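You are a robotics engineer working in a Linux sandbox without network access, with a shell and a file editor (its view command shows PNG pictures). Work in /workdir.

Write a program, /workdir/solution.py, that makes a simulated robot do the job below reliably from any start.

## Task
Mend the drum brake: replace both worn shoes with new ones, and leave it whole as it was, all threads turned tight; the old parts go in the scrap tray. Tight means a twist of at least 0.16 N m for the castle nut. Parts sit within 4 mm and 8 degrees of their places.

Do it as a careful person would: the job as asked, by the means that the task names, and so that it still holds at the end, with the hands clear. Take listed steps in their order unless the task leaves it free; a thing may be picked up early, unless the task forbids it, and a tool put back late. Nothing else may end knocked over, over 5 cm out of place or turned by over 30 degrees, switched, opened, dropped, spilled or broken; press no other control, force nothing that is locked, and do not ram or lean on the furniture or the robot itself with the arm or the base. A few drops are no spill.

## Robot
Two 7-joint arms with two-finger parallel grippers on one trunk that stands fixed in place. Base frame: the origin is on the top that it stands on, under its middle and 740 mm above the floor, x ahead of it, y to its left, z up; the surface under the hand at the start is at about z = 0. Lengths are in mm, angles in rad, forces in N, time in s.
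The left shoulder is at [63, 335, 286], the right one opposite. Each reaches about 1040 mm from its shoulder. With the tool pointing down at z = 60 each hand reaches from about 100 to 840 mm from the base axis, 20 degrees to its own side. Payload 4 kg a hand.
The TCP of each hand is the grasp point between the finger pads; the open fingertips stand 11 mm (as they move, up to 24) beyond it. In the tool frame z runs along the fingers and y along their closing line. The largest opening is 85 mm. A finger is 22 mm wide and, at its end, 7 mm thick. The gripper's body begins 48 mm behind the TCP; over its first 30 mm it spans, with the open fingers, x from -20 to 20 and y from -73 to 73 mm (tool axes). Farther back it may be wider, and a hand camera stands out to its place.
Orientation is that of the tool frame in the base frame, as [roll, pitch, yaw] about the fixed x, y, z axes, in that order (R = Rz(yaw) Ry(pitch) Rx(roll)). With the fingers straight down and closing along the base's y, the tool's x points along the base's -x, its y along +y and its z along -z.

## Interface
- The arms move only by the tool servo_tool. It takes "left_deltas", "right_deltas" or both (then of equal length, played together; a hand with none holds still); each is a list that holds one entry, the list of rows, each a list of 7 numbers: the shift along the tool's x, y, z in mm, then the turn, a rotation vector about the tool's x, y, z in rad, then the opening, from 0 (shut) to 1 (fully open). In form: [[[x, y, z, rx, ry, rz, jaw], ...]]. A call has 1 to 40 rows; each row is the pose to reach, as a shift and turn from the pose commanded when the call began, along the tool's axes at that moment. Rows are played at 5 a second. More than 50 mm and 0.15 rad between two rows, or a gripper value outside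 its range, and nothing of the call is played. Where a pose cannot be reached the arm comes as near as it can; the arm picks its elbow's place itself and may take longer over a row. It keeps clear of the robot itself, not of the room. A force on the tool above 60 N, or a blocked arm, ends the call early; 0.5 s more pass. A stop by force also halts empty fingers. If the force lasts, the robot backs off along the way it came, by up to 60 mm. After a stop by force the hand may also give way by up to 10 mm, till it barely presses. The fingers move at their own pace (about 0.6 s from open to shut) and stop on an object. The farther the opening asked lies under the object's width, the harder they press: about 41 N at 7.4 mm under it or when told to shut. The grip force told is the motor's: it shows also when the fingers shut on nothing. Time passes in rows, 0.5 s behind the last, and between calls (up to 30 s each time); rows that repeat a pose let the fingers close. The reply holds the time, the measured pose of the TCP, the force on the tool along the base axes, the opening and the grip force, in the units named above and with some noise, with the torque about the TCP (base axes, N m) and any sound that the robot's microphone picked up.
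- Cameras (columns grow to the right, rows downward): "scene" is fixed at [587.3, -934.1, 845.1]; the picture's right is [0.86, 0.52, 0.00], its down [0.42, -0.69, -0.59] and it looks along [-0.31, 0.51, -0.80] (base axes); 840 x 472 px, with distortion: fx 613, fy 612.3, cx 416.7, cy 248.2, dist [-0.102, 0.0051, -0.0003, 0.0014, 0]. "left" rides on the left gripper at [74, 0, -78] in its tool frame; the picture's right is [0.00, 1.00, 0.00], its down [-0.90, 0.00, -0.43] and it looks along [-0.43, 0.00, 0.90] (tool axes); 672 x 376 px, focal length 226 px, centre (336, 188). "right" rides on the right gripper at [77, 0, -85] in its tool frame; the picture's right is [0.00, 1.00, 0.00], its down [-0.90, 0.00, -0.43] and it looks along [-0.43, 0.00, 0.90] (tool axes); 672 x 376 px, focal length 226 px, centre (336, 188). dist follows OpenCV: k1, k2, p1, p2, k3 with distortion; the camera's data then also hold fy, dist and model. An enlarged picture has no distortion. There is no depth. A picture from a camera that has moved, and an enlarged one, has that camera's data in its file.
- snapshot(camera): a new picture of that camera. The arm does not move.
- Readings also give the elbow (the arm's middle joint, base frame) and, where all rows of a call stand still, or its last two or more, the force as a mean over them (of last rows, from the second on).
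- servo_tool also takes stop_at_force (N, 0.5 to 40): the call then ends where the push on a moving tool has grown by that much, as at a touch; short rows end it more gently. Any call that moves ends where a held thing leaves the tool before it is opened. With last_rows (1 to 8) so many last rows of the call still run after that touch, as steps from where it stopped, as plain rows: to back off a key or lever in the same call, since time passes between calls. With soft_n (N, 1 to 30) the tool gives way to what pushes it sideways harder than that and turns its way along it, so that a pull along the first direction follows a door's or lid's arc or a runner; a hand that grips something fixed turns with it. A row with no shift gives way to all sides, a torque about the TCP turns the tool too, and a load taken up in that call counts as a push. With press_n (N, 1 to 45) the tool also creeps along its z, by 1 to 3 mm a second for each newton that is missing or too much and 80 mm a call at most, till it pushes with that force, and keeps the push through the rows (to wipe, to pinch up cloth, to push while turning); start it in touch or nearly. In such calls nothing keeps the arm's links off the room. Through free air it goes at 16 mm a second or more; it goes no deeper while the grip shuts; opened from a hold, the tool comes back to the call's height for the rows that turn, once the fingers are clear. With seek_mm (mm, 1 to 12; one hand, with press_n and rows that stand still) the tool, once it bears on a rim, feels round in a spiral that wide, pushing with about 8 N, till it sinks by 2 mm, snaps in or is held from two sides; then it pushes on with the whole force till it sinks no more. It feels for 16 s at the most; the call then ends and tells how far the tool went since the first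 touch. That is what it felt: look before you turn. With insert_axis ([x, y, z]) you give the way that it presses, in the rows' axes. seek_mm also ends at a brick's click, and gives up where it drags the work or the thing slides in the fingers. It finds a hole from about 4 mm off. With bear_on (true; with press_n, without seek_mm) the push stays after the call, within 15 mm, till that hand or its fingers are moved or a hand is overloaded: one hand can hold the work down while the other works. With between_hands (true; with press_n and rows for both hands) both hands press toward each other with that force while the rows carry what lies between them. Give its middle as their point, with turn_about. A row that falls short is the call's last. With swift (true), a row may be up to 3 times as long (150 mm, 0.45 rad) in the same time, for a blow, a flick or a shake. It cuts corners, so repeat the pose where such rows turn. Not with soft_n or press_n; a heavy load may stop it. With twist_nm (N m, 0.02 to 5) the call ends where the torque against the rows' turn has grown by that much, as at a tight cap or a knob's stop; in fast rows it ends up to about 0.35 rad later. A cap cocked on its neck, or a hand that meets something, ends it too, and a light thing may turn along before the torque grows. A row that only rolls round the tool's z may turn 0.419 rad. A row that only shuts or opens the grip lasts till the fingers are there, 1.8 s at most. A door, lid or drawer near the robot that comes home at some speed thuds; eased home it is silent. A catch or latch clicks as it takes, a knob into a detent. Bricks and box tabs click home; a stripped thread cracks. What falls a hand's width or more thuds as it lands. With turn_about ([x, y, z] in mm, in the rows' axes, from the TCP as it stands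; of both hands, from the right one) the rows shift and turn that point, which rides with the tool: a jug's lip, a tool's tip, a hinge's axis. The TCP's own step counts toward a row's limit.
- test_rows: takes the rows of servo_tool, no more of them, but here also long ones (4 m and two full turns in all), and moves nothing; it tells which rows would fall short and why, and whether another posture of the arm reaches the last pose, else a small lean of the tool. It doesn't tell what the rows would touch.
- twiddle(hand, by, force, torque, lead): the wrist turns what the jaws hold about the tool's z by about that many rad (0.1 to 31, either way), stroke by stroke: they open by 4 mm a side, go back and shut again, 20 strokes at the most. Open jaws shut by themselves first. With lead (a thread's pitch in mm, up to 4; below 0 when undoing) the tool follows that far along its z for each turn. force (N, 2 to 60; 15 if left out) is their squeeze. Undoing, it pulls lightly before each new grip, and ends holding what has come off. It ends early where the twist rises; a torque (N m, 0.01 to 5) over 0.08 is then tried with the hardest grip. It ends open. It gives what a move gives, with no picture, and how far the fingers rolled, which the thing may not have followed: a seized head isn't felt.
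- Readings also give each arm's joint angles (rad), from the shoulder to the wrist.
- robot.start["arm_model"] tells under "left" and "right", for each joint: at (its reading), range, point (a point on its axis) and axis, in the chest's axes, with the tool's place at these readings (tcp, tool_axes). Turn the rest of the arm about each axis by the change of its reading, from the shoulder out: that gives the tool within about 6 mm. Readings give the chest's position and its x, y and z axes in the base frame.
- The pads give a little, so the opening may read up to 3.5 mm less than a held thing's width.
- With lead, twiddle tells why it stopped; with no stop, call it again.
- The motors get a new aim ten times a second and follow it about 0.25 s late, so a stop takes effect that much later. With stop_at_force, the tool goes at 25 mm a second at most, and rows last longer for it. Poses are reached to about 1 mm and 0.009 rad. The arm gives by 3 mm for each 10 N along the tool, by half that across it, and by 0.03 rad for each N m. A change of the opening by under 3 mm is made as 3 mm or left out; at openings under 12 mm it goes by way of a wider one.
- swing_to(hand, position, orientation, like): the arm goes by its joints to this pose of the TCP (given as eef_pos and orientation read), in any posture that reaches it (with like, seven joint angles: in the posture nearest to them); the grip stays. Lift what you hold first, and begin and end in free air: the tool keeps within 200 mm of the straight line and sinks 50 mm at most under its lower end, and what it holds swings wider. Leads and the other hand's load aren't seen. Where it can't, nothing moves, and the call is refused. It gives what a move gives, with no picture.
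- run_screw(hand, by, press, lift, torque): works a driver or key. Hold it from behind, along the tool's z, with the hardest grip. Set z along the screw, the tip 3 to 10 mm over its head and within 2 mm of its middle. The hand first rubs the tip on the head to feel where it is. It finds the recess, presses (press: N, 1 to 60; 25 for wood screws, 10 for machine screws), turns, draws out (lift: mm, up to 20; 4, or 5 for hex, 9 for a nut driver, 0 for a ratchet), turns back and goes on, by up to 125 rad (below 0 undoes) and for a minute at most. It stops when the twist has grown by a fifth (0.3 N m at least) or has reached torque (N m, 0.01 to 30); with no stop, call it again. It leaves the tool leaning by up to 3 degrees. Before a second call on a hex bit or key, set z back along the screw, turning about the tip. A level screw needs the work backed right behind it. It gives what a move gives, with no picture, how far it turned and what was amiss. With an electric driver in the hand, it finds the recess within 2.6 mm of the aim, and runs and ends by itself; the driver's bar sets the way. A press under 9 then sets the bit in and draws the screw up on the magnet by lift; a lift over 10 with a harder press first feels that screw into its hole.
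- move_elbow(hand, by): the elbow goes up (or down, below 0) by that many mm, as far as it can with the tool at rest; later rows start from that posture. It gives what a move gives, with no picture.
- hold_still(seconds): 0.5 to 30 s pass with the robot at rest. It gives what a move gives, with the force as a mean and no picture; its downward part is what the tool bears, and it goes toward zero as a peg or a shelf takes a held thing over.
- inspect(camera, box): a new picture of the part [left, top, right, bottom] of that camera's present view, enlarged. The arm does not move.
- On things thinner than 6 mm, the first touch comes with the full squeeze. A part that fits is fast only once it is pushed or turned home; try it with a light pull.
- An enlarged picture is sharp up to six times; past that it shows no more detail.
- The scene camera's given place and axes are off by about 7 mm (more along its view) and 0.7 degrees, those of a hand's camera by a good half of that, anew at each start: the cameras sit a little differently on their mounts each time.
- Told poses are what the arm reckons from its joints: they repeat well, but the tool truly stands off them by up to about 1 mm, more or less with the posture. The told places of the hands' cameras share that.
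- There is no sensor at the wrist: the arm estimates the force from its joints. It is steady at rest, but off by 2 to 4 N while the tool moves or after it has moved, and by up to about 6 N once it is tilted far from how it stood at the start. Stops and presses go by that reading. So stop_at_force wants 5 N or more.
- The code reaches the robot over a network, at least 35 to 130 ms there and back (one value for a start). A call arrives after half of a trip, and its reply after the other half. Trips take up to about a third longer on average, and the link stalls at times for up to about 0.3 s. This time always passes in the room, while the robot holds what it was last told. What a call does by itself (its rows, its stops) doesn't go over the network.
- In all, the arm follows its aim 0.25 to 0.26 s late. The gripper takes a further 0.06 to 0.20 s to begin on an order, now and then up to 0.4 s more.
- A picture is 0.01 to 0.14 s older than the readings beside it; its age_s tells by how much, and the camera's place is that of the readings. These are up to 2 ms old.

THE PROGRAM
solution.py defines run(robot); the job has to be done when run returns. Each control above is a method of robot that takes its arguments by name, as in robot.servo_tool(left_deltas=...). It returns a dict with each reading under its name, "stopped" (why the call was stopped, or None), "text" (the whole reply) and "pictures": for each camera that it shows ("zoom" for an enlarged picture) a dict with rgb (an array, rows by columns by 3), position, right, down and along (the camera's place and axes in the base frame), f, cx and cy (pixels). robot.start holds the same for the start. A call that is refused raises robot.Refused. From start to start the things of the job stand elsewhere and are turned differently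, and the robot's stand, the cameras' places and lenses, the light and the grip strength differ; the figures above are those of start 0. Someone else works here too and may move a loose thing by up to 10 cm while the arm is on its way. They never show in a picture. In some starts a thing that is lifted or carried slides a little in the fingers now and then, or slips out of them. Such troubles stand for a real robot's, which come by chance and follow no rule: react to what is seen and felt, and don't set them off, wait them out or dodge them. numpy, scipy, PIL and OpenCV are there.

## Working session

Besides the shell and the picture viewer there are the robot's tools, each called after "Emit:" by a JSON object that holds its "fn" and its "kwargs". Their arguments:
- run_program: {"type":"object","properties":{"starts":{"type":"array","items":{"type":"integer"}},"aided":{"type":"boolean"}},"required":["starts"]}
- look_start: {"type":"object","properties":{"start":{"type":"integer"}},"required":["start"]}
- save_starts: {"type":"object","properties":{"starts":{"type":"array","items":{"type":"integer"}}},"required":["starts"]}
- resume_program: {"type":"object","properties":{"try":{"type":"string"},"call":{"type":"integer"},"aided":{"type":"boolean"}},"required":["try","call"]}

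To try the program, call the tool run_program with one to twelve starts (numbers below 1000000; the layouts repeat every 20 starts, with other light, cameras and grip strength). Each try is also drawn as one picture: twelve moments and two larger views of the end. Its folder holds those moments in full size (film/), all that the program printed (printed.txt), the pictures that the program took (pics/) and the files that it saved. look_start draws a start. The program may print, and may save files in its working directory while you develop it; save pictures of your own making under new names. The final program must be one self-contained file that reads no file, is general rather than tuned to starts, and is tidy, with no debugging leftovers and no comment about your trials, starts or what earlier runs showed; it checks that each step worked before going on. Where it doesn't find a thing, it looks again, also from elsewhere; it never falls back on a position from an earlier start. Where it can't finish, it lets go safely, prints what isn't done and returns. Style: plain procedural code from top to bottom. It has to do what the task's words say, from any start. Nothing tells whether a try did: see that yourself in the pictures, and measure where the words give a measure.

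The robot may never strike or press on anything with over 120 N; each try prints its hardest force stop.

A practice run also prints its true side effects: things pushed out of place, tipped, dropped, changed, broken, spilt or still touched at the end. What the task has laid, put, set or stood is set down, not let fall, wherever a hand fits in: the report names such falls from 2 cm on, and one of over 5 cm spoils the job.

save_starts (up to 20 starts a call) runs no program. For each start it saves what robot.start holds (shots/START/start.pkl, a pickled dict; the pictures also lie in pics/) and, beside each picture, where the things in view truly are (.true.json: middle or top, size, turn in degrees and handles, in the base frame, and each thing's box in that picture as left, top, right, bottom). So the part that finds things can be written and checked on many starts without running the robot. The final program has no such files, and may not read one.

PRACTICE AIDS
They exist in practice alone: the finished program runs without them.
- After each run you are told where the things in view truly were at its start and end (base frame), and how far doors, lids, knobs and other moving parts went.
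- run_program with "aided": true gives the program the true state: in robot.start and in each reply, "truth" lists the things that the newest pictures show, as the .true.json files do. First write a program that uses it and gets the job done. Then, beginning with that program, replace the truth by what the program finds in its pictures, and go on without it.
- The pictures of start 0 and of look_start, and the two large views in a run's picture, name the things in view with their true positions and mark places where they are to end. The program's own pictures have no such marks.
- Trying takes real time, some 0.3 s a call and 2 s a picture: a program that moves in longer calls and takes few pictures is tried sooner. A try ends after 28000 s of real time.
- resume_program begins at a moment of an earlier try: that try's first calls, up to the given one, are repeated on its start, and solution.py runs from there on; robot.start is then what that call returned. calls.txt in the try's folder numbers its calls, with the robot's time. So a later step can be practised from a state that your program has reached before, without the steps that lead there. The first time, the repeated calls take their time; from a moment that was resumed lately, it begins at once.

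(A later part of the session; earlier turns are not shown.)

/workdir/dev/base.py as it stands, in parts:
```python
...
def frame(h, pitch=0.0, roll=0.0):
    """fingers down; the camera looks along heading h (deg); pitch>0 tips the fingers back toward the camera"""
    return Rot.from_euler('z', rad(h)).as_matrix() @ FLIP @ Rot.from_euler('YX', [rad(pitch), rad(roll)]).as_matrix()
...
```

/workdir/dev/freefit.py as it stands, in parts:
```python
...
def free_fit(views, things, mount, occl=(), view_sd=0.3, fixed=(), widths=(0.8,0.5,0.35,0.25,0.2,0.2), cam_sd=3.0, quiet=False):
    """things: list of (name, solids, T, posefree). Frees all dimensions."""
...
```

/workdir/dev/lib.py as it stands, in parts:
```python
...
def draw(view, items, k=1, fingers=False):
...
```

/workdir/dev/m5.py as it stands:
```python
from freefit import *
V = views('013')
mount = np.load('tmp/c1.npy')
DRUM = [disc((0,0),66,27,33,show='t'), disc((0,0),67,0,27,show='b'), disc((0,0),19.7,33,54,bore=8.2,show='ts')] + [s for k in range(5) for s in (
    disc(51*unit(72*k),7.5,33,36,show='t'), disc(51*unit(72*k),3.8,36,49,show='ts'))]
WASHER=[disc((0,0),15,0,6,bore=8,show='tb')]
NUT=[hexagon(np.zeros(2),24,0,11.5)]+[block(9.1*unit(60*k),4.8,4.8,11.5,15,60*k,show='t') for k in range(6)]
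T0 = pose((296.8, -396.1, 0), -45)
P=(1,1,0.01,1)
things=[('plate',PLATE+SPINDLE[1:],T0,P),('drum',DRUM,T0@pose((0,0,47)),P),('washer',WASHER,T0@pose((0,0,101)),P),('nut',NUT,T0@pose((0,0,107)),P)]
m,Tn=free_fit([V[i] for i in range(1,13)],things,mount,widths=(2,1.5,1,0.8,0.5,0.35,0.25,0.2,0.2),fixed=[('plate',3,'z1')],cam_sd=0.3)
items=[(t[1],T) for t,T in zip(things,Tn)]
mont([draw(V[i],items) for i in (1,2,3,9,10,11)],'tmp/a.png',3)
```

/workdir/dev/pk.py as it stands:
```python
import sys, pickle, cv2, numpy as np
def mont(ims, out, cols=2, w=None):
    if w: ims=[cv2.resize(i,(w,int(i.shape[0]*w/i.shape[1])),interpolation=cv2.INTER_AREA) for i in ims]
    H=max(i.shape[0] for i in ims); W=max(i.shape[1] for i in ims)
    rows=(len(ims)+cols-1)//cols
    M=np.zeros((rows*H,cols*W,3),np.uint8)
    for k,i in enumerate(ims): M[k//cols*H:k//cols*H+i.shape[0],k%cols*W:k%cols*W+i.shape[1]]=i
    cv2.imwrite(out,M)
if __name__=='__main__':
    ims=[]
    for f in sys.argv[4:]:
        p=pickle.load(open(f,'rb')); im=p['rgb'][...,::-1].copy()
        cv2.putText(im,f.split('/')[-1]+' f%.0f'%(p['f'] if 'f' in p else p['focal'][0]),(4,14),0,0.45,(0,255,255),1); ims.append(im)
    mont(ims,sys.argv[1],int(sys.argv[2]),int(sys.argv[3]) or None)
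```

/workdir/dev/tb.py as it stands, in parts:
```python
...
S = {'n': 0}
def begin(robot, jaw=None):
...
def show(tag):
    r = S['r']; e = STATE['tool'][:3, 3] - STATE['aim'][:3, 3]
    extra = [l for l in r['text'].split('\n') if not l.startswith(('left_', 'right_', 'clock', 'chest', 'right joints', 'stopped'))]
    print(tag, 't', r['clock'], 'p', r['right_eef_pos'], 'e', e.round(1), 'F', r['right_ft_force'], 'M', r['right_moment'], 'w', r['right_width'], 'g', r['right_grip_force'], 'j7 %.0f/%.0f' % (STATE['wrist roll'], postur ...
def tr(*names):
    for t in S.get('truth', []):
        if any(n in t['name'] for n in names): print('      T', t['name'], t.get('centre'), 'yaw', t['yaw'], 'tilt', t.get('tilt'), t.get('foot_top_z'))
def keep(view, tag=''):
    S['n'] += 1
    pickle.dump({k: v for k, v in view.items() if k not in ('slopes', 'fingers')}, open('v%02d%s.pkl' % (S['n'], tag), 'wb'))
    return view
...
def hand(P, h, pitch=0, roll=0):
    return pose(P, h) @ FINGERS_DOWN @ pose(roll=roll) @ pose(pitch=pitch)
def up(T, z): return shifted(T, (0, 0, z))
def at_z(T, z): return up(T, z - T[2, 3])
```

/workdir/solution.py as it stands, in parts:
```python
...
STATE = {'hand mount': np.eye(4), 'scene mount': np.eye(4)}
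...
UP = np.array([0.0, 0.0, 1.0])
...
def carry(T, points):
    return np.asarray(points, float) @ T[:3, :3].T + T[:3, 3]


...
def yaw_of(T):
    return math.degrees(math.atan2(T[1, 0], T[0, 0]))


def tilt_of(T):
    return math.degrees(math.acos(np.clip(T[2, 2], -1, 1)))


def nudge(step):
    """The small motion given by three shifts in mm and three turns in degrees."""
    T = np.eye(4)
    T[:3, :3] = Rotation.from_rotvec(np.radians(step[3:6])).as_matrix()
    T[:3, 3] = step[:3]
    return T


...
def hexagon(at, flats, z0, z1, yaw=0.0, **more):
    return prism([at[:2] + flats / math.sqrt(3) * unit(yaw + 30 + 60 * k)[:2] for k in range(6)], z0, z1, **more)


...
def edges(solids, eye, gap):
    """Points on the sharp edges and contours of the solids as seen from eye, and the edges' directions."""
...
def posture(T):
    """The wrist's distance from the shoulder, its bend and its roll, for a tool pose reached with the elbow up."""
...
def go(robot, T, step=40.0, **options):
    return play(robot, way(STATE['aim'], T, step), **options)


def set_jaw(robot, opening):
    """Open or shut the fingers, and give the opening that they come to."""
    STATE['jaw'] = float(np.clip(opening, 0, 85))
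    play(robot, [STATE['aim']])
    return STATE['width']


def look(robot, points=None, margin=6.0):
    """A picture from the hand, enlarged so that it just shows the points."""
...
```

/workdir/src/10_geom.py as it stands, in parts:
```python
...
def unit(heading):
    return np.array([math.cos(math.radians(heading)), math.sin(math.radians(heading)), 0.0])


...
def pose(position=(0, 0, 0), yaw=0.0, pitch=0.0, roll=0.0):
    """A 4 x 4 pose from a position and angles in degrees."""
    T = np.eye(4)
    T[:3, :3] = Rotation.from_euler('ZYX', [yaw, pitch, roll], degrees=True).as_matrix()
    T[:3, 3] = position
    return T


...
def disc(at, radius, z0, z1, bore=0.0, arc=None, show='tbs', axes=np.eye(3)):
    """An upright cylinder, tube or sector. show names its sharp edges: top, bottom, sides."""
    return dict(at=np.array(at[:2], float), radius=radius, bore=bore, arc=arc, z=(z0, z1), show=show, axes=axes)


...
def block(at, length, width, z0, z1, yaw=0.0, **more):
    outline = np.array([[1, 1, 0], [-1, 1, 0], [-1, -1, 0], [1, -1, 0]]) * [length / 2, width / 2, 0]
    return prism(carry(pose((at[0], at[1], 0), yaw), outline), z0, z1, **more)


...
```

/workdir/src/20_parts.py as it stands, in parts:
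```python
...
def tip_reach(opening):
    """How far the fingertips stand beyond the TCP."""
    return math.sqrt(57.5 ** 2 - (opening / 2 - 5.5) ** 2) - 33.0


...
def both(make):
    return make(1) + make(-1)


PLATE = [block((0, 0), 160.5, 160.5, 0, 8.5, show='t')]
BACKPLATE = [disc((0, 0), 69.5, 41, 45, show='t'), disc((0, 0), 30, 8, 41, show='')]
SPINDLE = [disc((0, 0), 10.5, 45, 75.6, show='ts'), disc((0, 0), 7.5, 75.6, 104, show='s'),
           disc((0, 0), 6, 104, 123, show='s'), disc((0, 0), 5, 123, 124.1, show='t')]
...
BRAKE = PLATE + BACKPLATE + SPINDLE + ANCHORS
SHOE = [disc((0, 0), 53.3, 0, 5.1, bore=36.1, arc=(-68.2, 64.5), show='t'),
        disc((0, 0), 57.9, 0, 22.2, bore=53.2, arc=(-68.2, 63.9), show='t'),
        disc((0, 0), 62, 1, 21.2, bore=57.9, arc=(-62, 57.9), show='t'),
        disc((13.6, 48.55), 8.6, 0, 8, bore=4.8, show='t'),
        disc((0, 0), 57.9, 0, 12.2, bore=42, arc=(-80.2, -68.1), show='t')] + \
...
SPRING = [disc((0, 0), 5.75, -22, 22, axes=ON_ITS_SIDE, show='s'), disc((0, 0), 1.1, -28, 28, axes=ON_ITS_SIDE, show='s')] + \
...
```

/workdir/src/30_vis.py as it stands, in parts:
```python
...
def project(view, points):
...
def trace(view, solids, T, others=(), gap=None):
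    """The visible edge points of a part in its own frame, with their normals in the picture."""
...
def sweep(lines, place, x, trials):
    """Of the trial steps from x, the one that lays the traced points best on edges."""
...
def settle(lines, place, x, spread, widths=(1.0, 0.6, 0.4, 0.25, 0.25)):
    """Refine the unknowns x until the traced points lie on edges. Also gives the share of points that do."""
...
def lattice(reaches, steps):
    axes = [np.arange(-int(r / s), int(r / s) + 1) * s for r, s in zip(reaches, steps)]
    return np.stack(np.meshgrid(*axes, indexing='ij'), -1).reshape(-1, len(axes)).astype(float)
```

View /workdir/tmp/a.png

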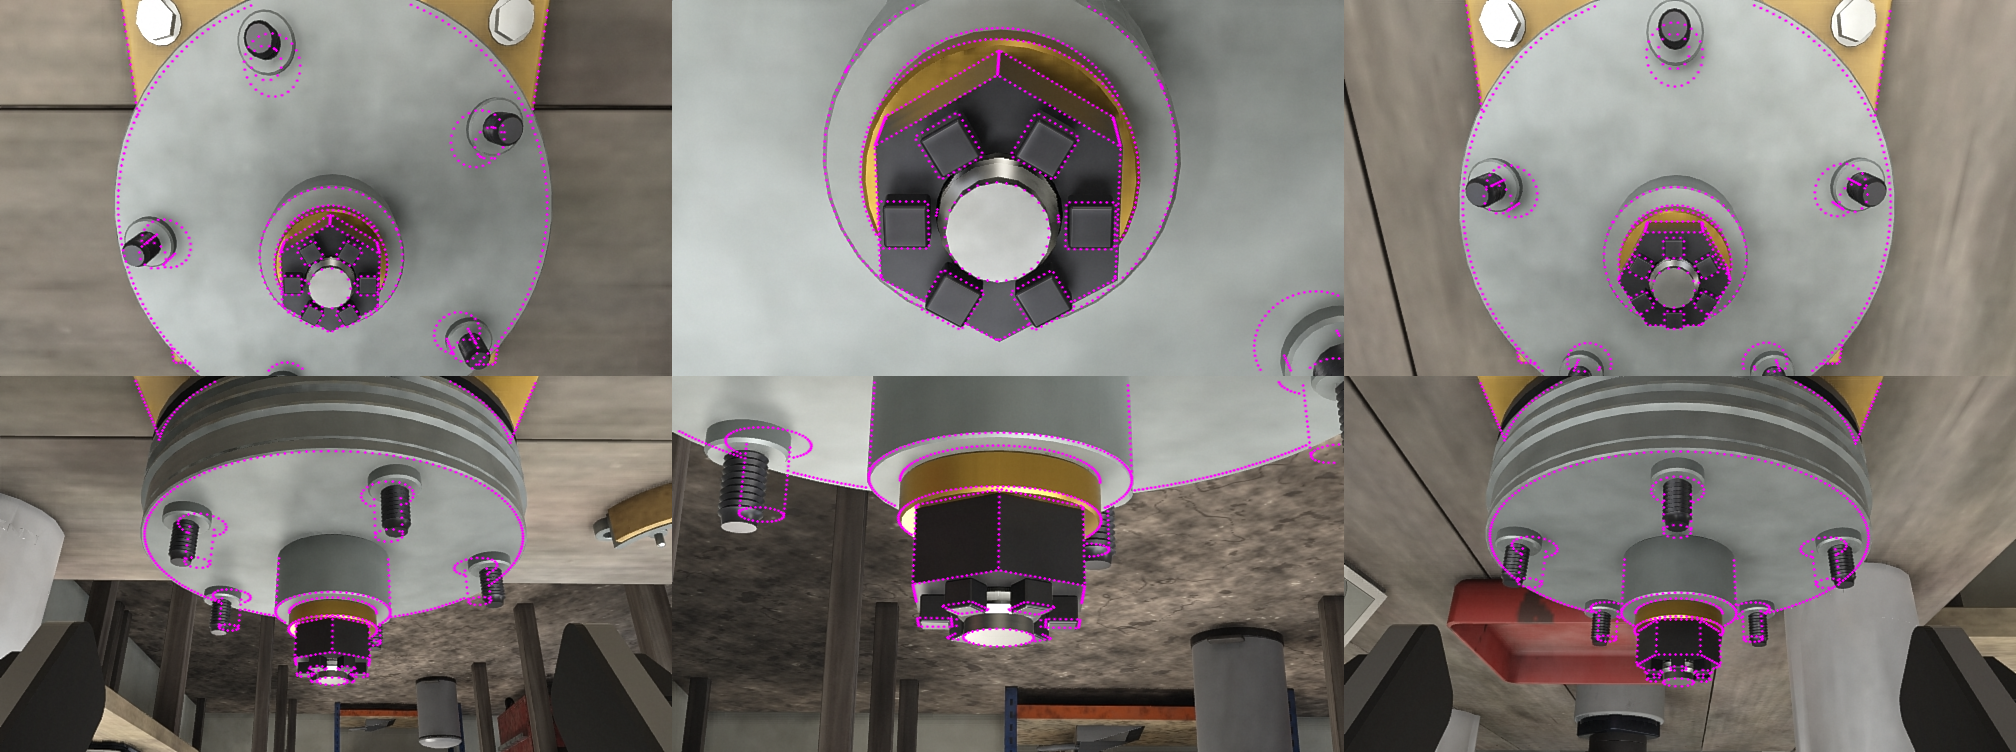

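```bash
cd /workdir && python3 - <<'E'
s=open('dev/m5.py').read()
s=s.replace("disc((0,0),66,27,33,show='t')","disc((0,0),67,27,33.1,show='t')").replace("51*unit(72*k),7.5,33,36","55.5*unit(72*k),7.3,33,36").replace("disc(51*unit(72*k),3.8,36,49,show='ts')","disc(55.5*unit(72*k),3.6,36,49,show='s'), disc(55.5*unit(72*k),3,49,51,show='t')")
s=s.replace("4.8,4.8,11.5,15,","4.2,4.2,11.5,15.2,")
s=s.replace("PLATE+SPINDLE[1:]","PLATE+SPINDLE[1:]+[disc((66*a,66*b),9,8.5,10,show='t') for a in (1,-1) for b in (1,-1)]")
s+="""
TRAY=[block((0,k*78.5),170,3,0,35,show='t') for k in (1,-1)]+[block((k*83.5,0),3,160,0,35,show='t') for k in (1,-1)]
m,Tn=free_fit([V[i] for i in (13,14,15,16,11)],[('tray',TRAY,pose((159,-138,0),-45),P)],m,widths=(2,1.5,1,0.8,0.5),cam_sd=0.01)
mont([draw(V[i],items) for i in (1,2,3,9,10,11)]+[draw(V[i],[(TRAY,Tn[0])]) for i in (13,14,15)],'tmp/a.png',3)
"""
open('dev/m5.py','w').write(s)
E
python3 dev/m5.py
```

```text
share 0.87 mount [ 0.64  1.36  9.57  0.11 -0.26 -0.09]
views [(-0.2, 0.1, -0.1), (-0.1, 0.1, 0.2), (-0.1, 0.1, -0.2), (-0.2, 0.1, 0.2), (-0.3, -0.1, -0.2), (-0.2, -0.1, 0.2), (-0.1, -0.1, -0.2), (0.1, 0.1, 0.2), (0.3, 0.3, -0.1), (0.1, 0.1, -0.0), (0.5, -0.4, -0.2), (0.3, -0.1, -0.1)]
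plate [ 0.11  0.25 -0.   -0.08]; drum [ 0.12  0.27  0.   -0.07]; washer [0.1  0.24 0.   0.  ]; nut [ 0.11  0.24  0.   -0.07]; 
  plate 0 side0 0.01(+0.0) side1 -0.15(-0.2) side2 -0.16(-0.2) side3 -0.06(-0.1) z1 8.62(+0.1)
  plate 2 R 5.99(-0.0)
  plate 3 R 5.01(+0.0)
  plate 4 R 8.32(-0.7) x 66.53(+0.5) y 66.75(+0.8) z1 10.37(+0.4)
  plate 5 R 8.29(-0.7) x 66.77(+0.8) y -66.57(-0.6) z1 10.23(+0.2)
  plate 6 R 8.31(-0.7) x -66.62(-0.6) y 66.70(+0.7) z1 10.21(+0.2)
  plate 7 R 8.30(-0.7) x -66.64(-0.6) y -66.69(-0.7) z1 10.00(+0.0)
  drum 0 R 67.03(+0.0) z1 33.21(+0.1)
  drum 1 R 67.34(+0.3) z0 0.67(+0.7)
  drum 2 R 19.56(-0.1) z1 53.84(-0.2)
  drum 3 R 7.31(+0.0) x 55.76(+0.3) y -0.05(-0.1) z1 36.81(+0.8)
  drum 4 R 3.86(+0.3) x 56.09(+0.6) y -0.04(-0.0)
  drum 5 R 3.02(+0.0) x 56.07(+0.6) y -0.02(-0.0) z1 50.58(-0.4)
  drum 6 R 7.30(+0.0) x 17.19(+0.0) y 53.04(+0.3) z1 36.80(+0.8)
  drum 7 R 3.81(+0.2) x 17.26(+0.1) y 53.35(+0.6)
  drum 8 R 3.01(+0.0) x 17.26(+0.1) y 53.32(+0.5) z1 50.69(-0.3)
  drum 9 R 7.62(+0.3) x -45.51(-0.6) y 32.93(+0.3) z1 36.72(+0.7)
  drum 10 R 3.79(+0.2) x -45.33(-0.4) y 32.91(+0.3)
  drum 11 R 2.94(-0.1) x -45.44(-0.5) y 32.93(+0.3) z1 50.36(-0.6)
  drum 12 R 7.34(+0.0) x -45.18(-0.3) y -32.86(-0.2) z1 36.70(+0.7)
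  drum 13 R 3.79(+0.2) x -45.34(-0.4) y -33.00(-0.4)
  drum 14 R 2.99(-0.0) x -45.44(-0.5) y -33.05(-0.4) z1 50.35(-0.6)
  drum 15 R 7.35(+0.1) x 16.95(-0.2) y -53.32(-0.5) z1 36.70(+0.7)
  drum 16 R 3.88(+0.3) x 17.35(+0.2) y -53.46(-0.7)
  drum 17 R 3.01(+0.0) x 17.30(+0.1) y -53.45(-0.7) z1 50.31(-0.7)
  washer 0 R 14.97(-0.0) z0 0.79(+0.8) z1 5.95(-0.1)
  nut 0 side0 0.05(+0.0) side1 0.06(+0.1) side2 0.06(+0.1) side3 0.07(+0.1) side4 0.05(+0.1) side5 0.05(+0.1) z0 0.54(+0.5) z1 11.47(-0.0)
  nut 1 side0 -0.12(-0.1) side1 -0.08(-0.1) side2 -0.11(-0.1) side3 0.04(+0.0) z1 15.18(-0.0)
  nut 2 side0 -0.19(-0.2) side1 0.89(+0.9) side2 -0.13(-0.1) side3 -0.00(-0.0) z1 15.23(+0.0)
  nut 3 side0 -0.17(-0.2) side1 0.79(+0.8) side2 -0.05(-0.1) side3 -0.19(-0.2) z1 15.41(+0.2)
  nut 4 side0 0.04(+0.0) side1 0.03(+0.0) side2 -0.11(-0.1) side3 -0.31(-0.3) z1 15.20(+0.0)
  nut 5 side0 -0.11(-0.1) side1 0.05(+0.1) side2 -0.18(-0.2) side3 0.04(+0.0) z1 15.23(+0.0)
  nut 6 side0 -0.08(-0.1) side1 -0.05(-0.0) side2 -0.16(-0.2) side3 -0.26(-0.3) z1 15.18(-0.0)
share 0.83 mount [ 0.64  1.36  9.57  0.11 -0.26 -0.09]
views [(0.0, -0.1, -0.1), (0.0, 0.0, 0.1), (-0.1, 0.1, 0.1), (0.0, 0.0, -0.0), (0.0, -0.1, -0.3)]
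tray [ 0.27  0.17 -0.    0.01]; 
  tray 0 side0 -0.28(-0.3) side1 -0.03(-0.0) side2 -0.71(-0.7) side3 0.00(+0.0) z1 34.28(-0.7)
  tray 1 side0 -0.43(-0.4) side1 -0.02(-0.0) side2 -0.49(-0.5) side3 -0.06(-0.1) z1 35.24(+0.2)
  tray 2 side1 -0.91(-0.9) side2 0.12(+0.1) side3 0.17(+0.2) z1 33.82(-1.2)
  tray 3 side0 -0.14(-0.1) side1 -0.13(-0.1) side2 0.07(+0.1) side3 -0.92(-0.9) z1 33.35(-1.6)
```

View /workdir/tmp/a.png

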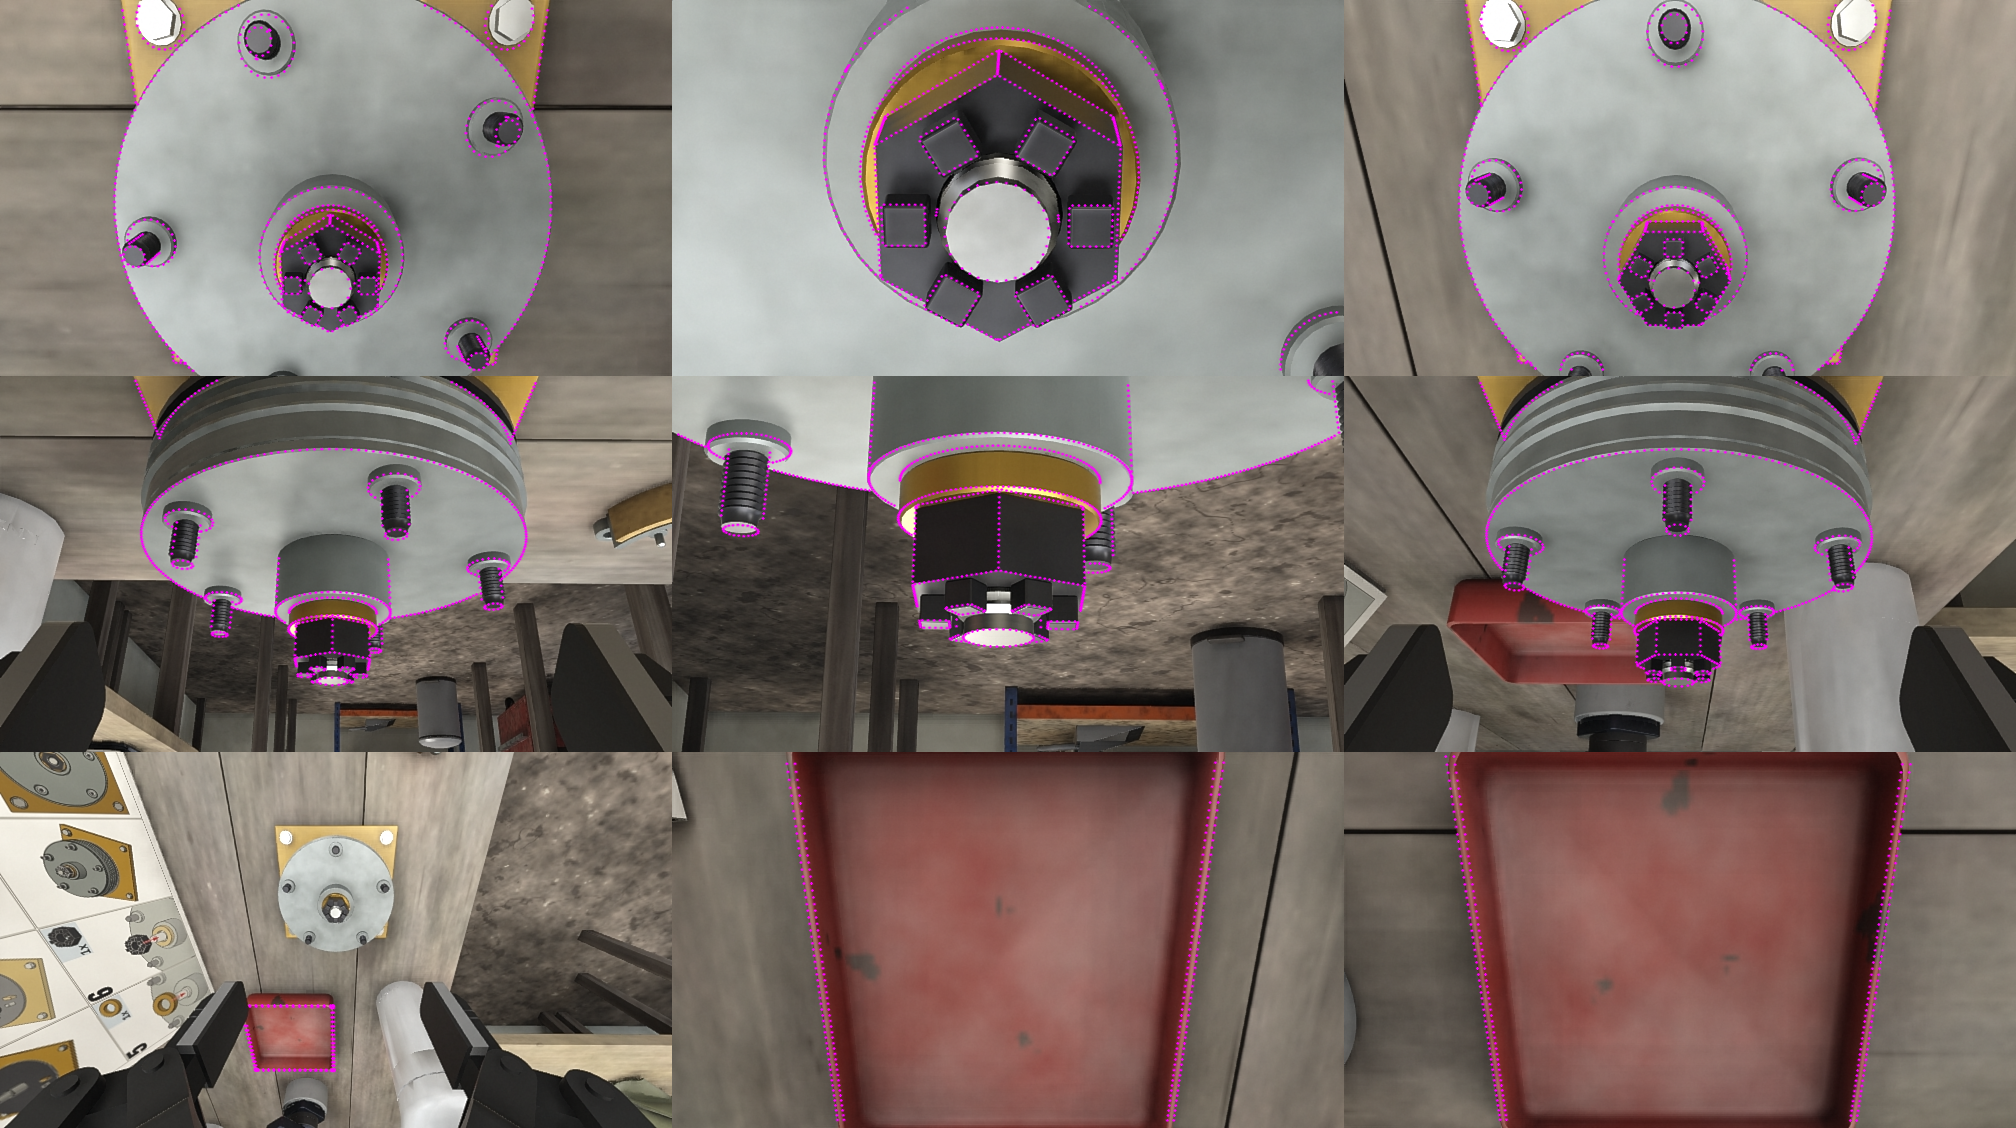

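```bash
cd /workdir && python3 - <<'E'
s=open('src/20_parts.py').read()
s=s.replace("PLATE = [block((0, 0), 160.5, 160.5, 0, 8.5, show='t')]","PLATE = [block((0, 0), 160.3, 160.3, 0, 8.5, show='t')] + \\\n    [s for x in (66.7, -66.7) for y in (66.7, -66.7) for s in (disc((x, y), 8.3, 8.5, 10.2, show='t'), disc((x, y), 6.5, 10, 16, show=''))]")
s=s.rstrip('\n')+"""
DRUM = [disc((0, 0), 67, 27, 33.2, bore=8.2, show='t'), disc((0, 0), 67.3, 0.5, 27, bore=63, show='b'),
        disc((0, 0), 19.6, 33, 53.9, bore=8.3, show='ts')] + \\
    [s for at in (56 * unit(72 * k) for k in range(5)) for s in (
        disc(at, 7.3, 33, 36.7, show='t'), disc(at, 3.8, 36.7, 49, show='s'), disc(at, 3, 49, 50.4, show='t'))]
WASHER = [disc((0, 0), 15, 0.3, 5.8, bore=8.2, show='tb')]
NUT = [hexagon(np.zeros(2), 24.1, 0, 11.5)] + [block(9.1 * unit(60 * k), 4.1, 4.1, 11.5, 15.2, 60 * k, show='t') for k in range(6)]
TRAY = both(lambda k: [block((0, 78.5 * k), 169, 2.5, 0, 34.5, show='t'), block((83.5 * k, 0), 2.5, 159, 0, 34.5, show='t')]) + \\
    [block((0, 0), 169, 159, 0, 4, show='')]


"""
open('src/20_parts.py','w').write(s)
s=open('src/30_vis.py').read().rstrip('\n')+'''


def fit(views, solids, T, frame, reach, others=()):
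    """Fit a part's pose to the pictures. reach bounds its three shifts and three turns, along the axes of frame."""
    free = np.flatnonzero(reach)
    reach = np.array(reach, float)[free]

    def moved(x):
        step = np.zeros(6)
        step[free] = x
        return frame @ nudge(step) @ np.linalg.inv(frame) @ T

    def place(x):
        return [project(line['view'], carry(moved(x), line['points'])) for line in lines]

    x = np.zeros(len(free))
    lines = [trace(view, solids, T, others) for view in views]
    if sum(len(line['points']) for line in lines) < 12:
        return T, 0.0
    size = max(np.linalg.norm(carry(np.linalg.inv(frame) @ T, line['points']), axis=1).max(initial=1) for line in lines)
    steps = np.where(free < 3, 0.7, 0.7 * 57 / size)
    steps *= max(1, (np.prod(2 * (reach // steps) + 1) / 20000) ** (1 / len(free)))
    x = sweep(lines, place, x, lattice(reach, steps))
    lines = [trace(view, solids, moved(x), others) for view in views]
    x, share = settle(lines, place, x, reach)
    return moved(x), share


'''
open('src/30_vis.py','w').write(s)
E
cat >> dev/tb.py <<'E'
def cloud(solids, T):
    return carry(T, edges(solids, np.array([0, 0, 500.0]), 10)[0])
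def say(T):
    return '%s yaw %.1f tilt %.1f' % (T[:3, 3].round(1), yaw_of(T), tilt_of(T))
def rest_fit(solids, T, others=(), reach=(4, 4, 0, 0, 0, 6), tag='', mid=(0, 0, 0)):
    v = keep(look(S['robot'], cloud(solids, T)), tag)
    T, q = fit([v], solids, T, pose(carry(T, mid)), reach, others); print('   fit', tag, say(T), 'q %.2f' % q); return T
def held_fit(solids, G, tag=''):
    T = STATE['tool'] @ np.linalg.inv(G)
    v = keep(look(S['robot'], cloud(solids, T)), tag)
    T2, q = fit([v], solids, T, STATE['tool'] @ pose((0, 0, 20)), (2, 1, 2, 2, 3, 2))
    D = np.linalg.inv(STATE['tool'] @ pose((0, 0, 20))) @ T2 @ np.linalg.inv(T) @ STATE['tool'] @ pose((0, 0, 20))
    print('   held', tag, D[:3, 3].round(2), Rotation.from_matrix(D[:3, :3]).as_rotvec(degrees=True).round(1), 'q %.2f' % q)
    return np.linalg.inv(T2) @ STATE['tool']
def grasp(P, h, pitch, roll, back):
    return hand(P, h, pitch, roll) @ pose((0, 0, -back))
E
cat > dev/f2.py <<'E'
def run(robot):
    begin(robot, 60); R = robot
    STATE['hand mount'] = nudge(np.array([0.65, 1.1, 9.1, 0.0, -0.27, -0.09]))
    B = pose((296.9, -395.9, 0), -45); base = (BRAKE, B)
    seats = [B @ pose((0, 0, 45)), B @ pose((0, 0, 45), 180)]
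    # springs: frame has +y outward
    G_far = grasp((6, 0, 0), 0, 20, 20, tip_reach(12) - 2.5)
    if G_far[1, 2] > 0: G_far = grasp((6, 0, 0), 0, 20, -20, tip_reach(12) - 2.5)
    parks = [pose((255, -560, 6), -45), pose((215, -590, 6), -45)]
    sp = [B @ pose((0, 30.2, 66)), B @ pose((0, 30.2, 66), 0)]
    Gs = [G_far, None]
    Gn = grasp((12, 0, 0), 180, -12, 24, tip_reach(12) - 2.5)
    if Gn[1, 2] > 0: Gn = grasp((12, 0, 0), 180, -12, -24, tip_reach(12) - 2.5)
    sp[1] = B @ pose(yaw=180) @ pose((0, 30.2, 66)); Gs[1] = Gn
    parks = [pose((300, -560, 6), -45), pose((250, -560, 6), 135)]
    for T, G, P in zip(sp, Gs, parks):
        print('posture', np.round(posture(T @ G)), np.round(posture(P @ G)), (T @ G)[:3, 2].round(2))
    for k, (T, G, P) in enumerate(zip(sp, Gs, parks)):
        STATE['jaw'] = 40; go(R, at_z(STATE['aim'], 185)); go(R, at_z(T @ G, 185)); go(R, T @ G @ pose((0, 0, -70))); show('hover')
        T = rest_fit(SPRING, T, [base], tag='spring'); tr('spring')
        set_jaw(R, 16); go(R, T @ G @ pose((0, 0, -25))); go(R, T @ G, 4, stop_at_force=6); show('down'); set_jaw(R, 0); show('grip')
        go(R, up(T @ G, 12), 3, stop_at_force=20); show('lift'); G2 = held_fit(SPRING, G, 'spring')
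        go(R, at_z(STATE['aim'], 175)); show('up'); go(R, at_z(P @ G, 175)); show('over'); go(R, up(P @ G, 20)); show('low'); go(R, up(P @ G, -3), 4, stop_at_force=6); show('set')
        set_jaw(R, 20); go(R, STATE['aim'] @ pose((0, 0, -50)), 15); set_jaw(R, 40); rest_fit(SPRING, P, tag='parked', reach=(4, 4, 0, 30, 0, 6)); tr('spring')
    # worn shoes
    Y = pose((159.2, -137.8, 4), -45)
    for k, T in enumerate(seats):
        G = grasp((57.3, 0, 14), 90 if k == 0 else 270, 20, 0, tip_reach(9))
        P = Y @ pose((-14 if k == 0 else 14, 0, 0), 0 if k == 0 else 180)
        print('posture', np.round(posture(T @ G)), np.round(posture(P @ G)), (T @ G)[:3, 2].round(2))
        STATE['jaw'] = 60; go(R, at_z(STATE['aim'], 185)); go(R, at_z(T @ G, 185)); go(R, T @ G @ pose((0, 0, -90))); show('hover')
        T = rest_fit(SHOE, T, [base], tag='worn', mid=(40, 0, 0))
        set_jaw(R, 17); go(R, T @ G @ pose((0, 0, -25))); go(R, T @ G, 4, stop_at_force=6); show('down'); set_jaw(R, 0); show('grip')
        go(R, up(T @ G, 18), 3, stop_at_force=20); show('lift'); G2 = held_fit(SHOE, G, 'worn'); tr('worn')
        go(R, at_z(STATE['aim'], 175)); show('up'); go(R, at_z(P @ G, 175)); show('over'); go(R, up(P @ G, 20)); show('low'); go(R, up(P @ G, -3), 4, stop_at_force=6); show('set')
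        set_jaw(R, 18); go(R, STATE['aim'] @ pose((0, 0, -70)), 15); set_jaw(R, 60); rest_fit(SHOE, P, [(TRAY, up(Y, -4))], tag='tray', mid=(40, 0, 0)); tr('worn')
    go(R, at_z(STATE['aim'], 200)); go(R, hand(B[:3, 3] + 190 * UP, 135)); show('end')
E
cat src/*.py dev/tb.py dev/f2.py > solution.py; tail -2 runs/013_start0/calls.txt
```

```text
81 321.7 s inspect
82 323.6 s servo_tool
```

Emit:
{"fn": "resume_program", "kwargs": {"try": "013_start0", "call": 82, "aided": true}}

```text
start 0: the program ran to its end; ended at 432 s after 76 calls; force stops 0; side effects: none; picture: runs/014_start0/film.png
truly, at the start (base frame, mm): new brake shoe middle [514.0, -534.0, 14.0], turned -74.0 degrees; new brake shoe middle [381.0, -604.0, 14.0], turned 57.0 degrees; brake drum middle [297.0, -396.0, 74.0], turned -45.0 degrees; thick brass washer middle [297.0, -396.0, 104.0], turned -45.0 degrees; castle nut middle [297.0, -396.0, 114.0], turned -45.0 degrees; scrap tray top [159.0, -138.0, 4.0], turned -45.0 degrees; leaflet middle [519.0, -147.0, 133.0], turned -41.0 degrees
truly, at the end (base frame, mm): new brake shoe middle [514.0, -534.0, 14.0], turned -74.0 degrees; green return spring middle [326.0, -426.0, 51.0], turned -17.0 degrees; new brake shoe middle [381.0, -605.0, 14.0], turned 57.0 degrees; green return spring middle [301.0, -561.0, 7.0], turned -45.0 degrees; brake drum middle [480.0, -400.0, 27.0], turned -45.0 degrees; thick brass washer middle [374.0, -509.0, 3.0], turned -46.0 degrees; castle nut middle [417.0, -571.0, 12.0], turned 143.0 degrees; worn shoe middle [304.0, -371.0, 74.0], turned 6.0 degrees; worn shoe middle [265.0, -371.0, 59.0], turned 144.0 degrees; scrap tray top [159.0, -138.0, 4.0], turned -45.0 degrees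; leaflet middle [519.0, -147.0, 133.0], turned -41.0 degrees; scrap tray middle [159.0, -138.0, 18.0], turned -45.0 degrees
ach, approached as far as the arm can: row 1 (row 1: joint 4 at its end (1 is at the shoulder); short by 7.0 mm and 0.122 rad)']
set t 399.0 p [301.2, -353.1, 174.7] e [0. 0. 0.] F [0.7, -0.3, -0.7] M [-0.03, 0.11, -0.15] w 10.4 g 40.6 j7 -28/-64  ['right hand out of reach, approached as far as the arm can: row 1 (row 1: joint 4 at its end (1 is at the shoulder); short by 3.0 mm and 0.052 rad)']
   fit tray [ 154.8 -128.2    4. ] yaw -50.4 tilt 0.0 q 0.02
posture [ 296.   38. -162.] [341.  37. 171.] [-0.24 -0.24 -0.94]
hover t 410.6 p [283.4, -327.6, 166.1] e [-0.4  0.1 -0.3] F [0.4, -0.1, 1.7] M [0.33, -0.1, -0.04] w 60.5 g 0.1 j7 -71/-157  
   fit worn [ 295.7 -392.9   45. ] yaw 138.7 tilt 0.0 q 0.75
down t 415.0 p [260.1, -347.4, 90.9] e [0. 0. 0.] F [0.4, -0.4, 2.8] M [0.28, -0.1, -0.17] w 17.3 g 0.1 j7 -61/-160 stopped in row 6 (right hand): the force on the tool changed 
grip t 416.3 p [262.1, -346.3, 93.1] e [ 0.  0. -0.] F [1.7, 0.8, 7.4] M [0.24, 0.15, -0.13] w 0.0 g 31.1 j7 -61/-161  
lift t 417.2 p [257.1, -348.4, 95.7] e [0. 0. 0.] F [2.1, -0.2, 0.6] M [0.16, 0.05, -0.28] w 0.0 g 31.9 j7 -60/-159 stopped in row 3 (right hand): the held thing left the tool; 
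   held worn [-1.49 -0.71 -1.68] [-1.8 -2.2 -0.1] q 0.29
      T worn shoe [302.0, -370.0, 74.0] yaw -4.0 tilt 90 [34.0, 113.0]
      T worn shoe [265.0, -371.0, 59.0] yaw 144.0 tilt 0 [45.0, 72.0]
up t 418.5 p [256.6, -348.6, 175.5] e [-0.3 -0.1  0.3] F [0.5, 0.1, -0.5] M [0.23, -0.03, -0.08] w 0.0 g 31.5 j7 -64/-153  
over t 422.8 p [227.6, -287.0, 176.3] e [0. 0. 0.] F [0.8, 0.8, 0.9] M [0.02, -0.06, -0.21] w 0.0 g 31.7 j7 -66/-115  ['right hand out of reach, approached as far as the arm can: row 12 (row 12: joint 4 at its end (1 is at the shoulder); short by 6.0 mm and 0.14 rad)']
low t 423.5 p [227.9, -285.4, 176.7] e [0. 0. 0.] F [0.8, 0.2, 0.5] M [0.09, 0.07, -0.18] w 0.0 g 31.3 j7 -65/-114  ['right hand out of reach, approached as far as the arm can: row 1 (row 1: joint 4 at its end (1 is at the shoulder); short by 6.0 mm and 0.105 rad)']
set t 424.5 p [228.2, -281.3, 177.1] e [0. 0. 0.] F [0.1, 0.4, 0.5] M [0.09, -0.13, 0.08] w 0.0 g 31.6 j7 -60/-112  ['right hand out of reach, approached as far as the arm can: row 2 (row 2: joint 4 at its end (1 is at the shoulder); short by 6.0 mm and 0.087 rad)']
   fit tray [ 169.2 -146.6    4. ] yaw 130.2 tilt 0.0 q 0.01
end t 431.7 p [297.0, -395.9, 189.2] e [ 0.1  0.  -0.5] F [-0.3, 0.7, 0.3] M [-0.06, -0.05, -0.09] w 60.5 g 0.1 j7 -30/-29
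```

```bash
cd /workdir && head -48 runs/014_start0/printed.txt | cut -c1-260;  python3 dev/pk.py tmp/a.png 3 660 runs/014_start0/v0*.pkl
```

```text
posture [428.  61. 137.] [466.  56. 150.] [-0.47  0.01 -0.88]
posture [159.  28. -57.] [269.  27. -68.] [ 0.43  0.13 -0.89]
hover t 329.1 p [365.6, -380.0, 147.1] e [-0.   0.1 -0.1] F [-0.6, 0.3, 1.0] M [0.22, -0.08, -0.05] w 40.3 g 0.1 j7 118/137  
   fit spring [ 318. -375.   66.] yaw -44.9 tilt 0.0 q 0.69
      T green return spring [276.0, -417.0, 66.0] yaw -45.0 tilt 0 [60.0, 72.0]
      T green return spring [318.0, -375.0, 66.0] yaw -45.0 tilt 0 [60.0, 72.0]
down t 334.0 p [332.7, -379.6, 85.5] e [ 0.1 -0.   0. ] F [0.3, 0.3, 2.6] M [0.08, -0.31, -0.02] w 15.5 g 0.0 j7 114/137  
grip t 335.1 p [332.9, -379.6, 85.6] e [ 0.2 -0.   0.1] F [0.4, 0.7, 3.0] M [0.06, -0.34, 0.09] w 12.2 g 40.9 j7 114/136  
lift t 336.7 p [332.3, -379.4, 96.8] e [-0.2  0.1 -0.4] F [-0.8, 0.9, -0.1] M [0.37, -0.13, 0.04] w 12.2 g 41.4 j7 114/136  
   held spring [-0.1  -0.12  0.47] [ 1.3 -2.3  0.2] q 0.70
up t 337.9 p [332.1, -379.5, 175.1] e [-0.2 -0.   0.1] F [0.8, 1.1, -0.1] M [0.15, -0.06, -0.12] w 12.2 g 40.8 j7 119/137  
over t 339.6 p [314.4, -565.5, 174.8] e [-0.1 -0.6 -0.1] F [0.5, 0.3, 0.3] M [0.04, -0.11, 0.13] w 12.2 g 40.6 j7 141/157  
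low t 341.2 p [315.1, -564.6, 45.3] e [ 0.3 -0.  -0.1] F [1.3, 0.2, 1.6] M [-0.03, -0.12, 0.04] w 12.2 g 41.4 j7 133/151  
set t 343.1 p [315.5, -564.7, 28.6] e [0. 0. 0.] F [0.9, 1.1, 2.8] M [0.0, -0.2, 0.07] w 12.2 g 40.9 j7 132/150 stopped in row 7 (right hand): the force on the tool changed 
   fit parked [ 300.1 -560.8    6. ] yaw -43.9 tilt 9.3 q 0.69
      T green return spring [301.0, -561.0, 7.0] yaw -45.0 tilt 4 [-1.0, 16.0]
      T black spring plate [651.0, -870.0, 28.0] yaw -37.0 tilt 0 [26.0, 29.0]
hover t 361.0 p [258.3, -416.1, 184.2] e [0. 0. 0.] F [1.0, 0.9, 0.2] M [-0.25, 0.03, -0.05] w 40.0 g 0.1 j7 -128/-130  ['right hand out of reach, approached as far as the arm can: row 1 (row 1: joint 4 at its end (1 is at the shoulder); short by 23.0 mm and 0
   fit spring [ 275.5 -417.    66. ] yaw 135.0 tilt 0.0 q 0.78
      T green return spring [276.0, -417.0, 66.0] yaw -45.0 tilt 0 [60.0, 72.0]
down t 365.6 p [259.3, -416.4, 175.8] e [0. 0. 0.] F [0.6, 1.0, 1.0] M [-0.25, 0.1, 0.02] w 15.8 g 0.1 j7 -109/-129  ['right hand out of reach, approached as far as the arm can: row 3 (row 3: joint 4 at its end (1 is at the shoulder); short by 6.0 mm and 0.017
grip t 366.8 p [259.3, -416.4, 175.8] e [0. 0. 0.] F [0.6, 1.0, 0.9] M [-0.24, 0.09, 0.02] w 0.0 g 31.7 j7 -109/-129  
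lift t 367.7 p [259.7, -417.5, 173.8] e [0. 0. 0.] F [0.7, 0.7, 1.0] M [-0.1, 0.09, -0.15] w 0.0 g 31.7 j7 -111/-129  ['right hand out of reach, approached as far as the arm can: row 2 (row 2: joint 4 at its end (1 is at the shoulder); short by 4.0 mm and 0.0 
   held spring [-0.4   0.79 -0.92] [-1.4 -1.5 -1.4] q 0.40
up t 368.7 p [259.6, -417.7, 175.2] e [-0.1 -0.1  0.1] F [0.9, 0.9, -0.2] M [-0.13, 0.08, -0.23] w 0.0 g 32.1 j7 -111/-129  
over t 370.9 p [231.6, -554.9, 174.3] e [-0.3 -0.3 -0.4] F [1.4, 2.0, -0.6] M [-0.43, 0.1, -0.13] w 0.0 g 32.1 j7 -140/-119  
low t 372.5 p [232.1, -554.3, 45.7] e [0.  0.1 0. ] F [0.3, 0.6, 0.7] M [-0.1, 0.09, 0.05] w 0.0 g 31.8 j7 -141/-77  
set t 374.5 p [232.0, -554.8, 25.3] e [0. 0. 0.] F [1.0, -0.7, 2.4] M [-0.22, 0.3, -0.07] w 0.0 g 31.9 j7 -140/-68 stopped in row 7 (right hand): the force on the tool changed 
   fit parked [ 253.5 -561.1    6. ] yaw 131.0 tilt 2.1 q 0.02
      T green return spring [301.0, -561.0, 7.0] yaw -45.0 tilt 4 [-1.0, 16.0]
posture [ 369.   44. -149.] [324.  36. 178.] [-0.24 -0.24 -0.94]
hover t 384.6 p [365.4, -409.0, 166.4] e [ 0.2 -0.2 -0.1] F [0.2, 0.3, 0.8] M [0.12, -0.19, -0.17] w 60.1 g 0.1 j7 -165/-144  
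   fit worn [ 296.7 -395.6   45. ] yaw -45.2 tilt 0.0 q 0.76
down t 389.3 p [343.5, -430.2, 82.2] e [0.3 0.1 0.1] F [1.3, 1.0, 1.3] M [-0.12, 0.04, -0.2] w 16.9 g 0.1 j7 -162/-149  
grip t 390.5 p [342.2, -430.1, 82.1] e [-0.6  0.1  0. ] F [-0.5, 1.1, 2.1] M [0.0, 0.11, 0.03] w 10.4 g 40.9 j7 -162/-149  
lift t 392.4 p [343.3, -430.3, 99.7] e [ 0.1  0.1 -0.2] F [-0.8, 2.9, -1.4] M [-0.1, -0.06, -0.13] w 10.4 g 40.6 j7 -160/-148  
   held worn [-0.29 -0.8   0.02] [-1.7  0.7  1.2] q 0.67
      T worn shoe [322.0, -419.0, 76.0] yaw -48.0 tilt 1 [62.0, 91.0]
      T worn shoe [274.0, -373.0, 59.0] yaw 134.0 tilt 1 [45.0, 73.0]
up t 393.8 p [343.3, -430.2, 175.8] e [0.1 0.1 0.5] F [0.2, 0.3, 0.0] M [0.29, -0.3, -0.2] w 10.4 g 40.4 j7 -151/-142  
over t 397.4 p [301.8, -354.4, 175.5] e [0. 0. 0.] F [0.8, -0.6, -0.8] M [0.29, -0.02, -0.06] w 10.4 g 41.0 j7 -48/-67  ['right hand out of reach, approached as far as the arm can: row 14 (row 14: joint 4 at its end (1 is at the shoulder); short by 6.0 mm and 
low t 398.3 p [301.3, -353.9, 175.3] e [0. 0. 0.] F [0.6, -0.8, -0.7] M [0.26, 0.0, -0.09] w 10.4 g 40.5 j7 -41/-66  ['right hand out of reach, approached as far as the arm can: row 1 (row 1: joint 4 at its end (1 is at the shoulder); short by 7.0 mm and 0.122
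set t 399.0 p [301.2, -353.1, 174.7] e [0. 0. 0.] F [0.7, -0.3, -0.7] M [-0.03, 0.11, -0.15] w 10.4 g 40.6 j7 -28/-64  ['right hand out of reach, approached as far as the arm can: row 1 (row 1: joint 4 at its end (1 is at the shoulder); short by 3.0 mm and 0.0
   fit tray [ 154.8 -128.2    4. ] yaw -50.4 tilt 0.0 q 0.02
posture [ 296.   38. -162.] [341.  37. 171.] [-0.24 -0.24 -0.94]
hover t 410.6 p [283.4, -327.6, 166.1] e [-0.4  0.1 -0.3] F [0.4, -0.1, 1.7] M [0.33, -0.1, -0.04] w 60.5 g 0.1 j7 -71/-157  
   fit worn [ 295.7 -392.9   45. ] yaw 138.7 tilt 0.0 q 0.75
down t 415.0 p [260.1, -347.4, 90.9] e [0. 0. 0.] F [0.4, -0.4, 2.8] M [0.28, -0.1, -0.17] w 17.3 g 0.1 j7 -61/-160 stopped in row 6 (right hand): the force on the tool changed 
```

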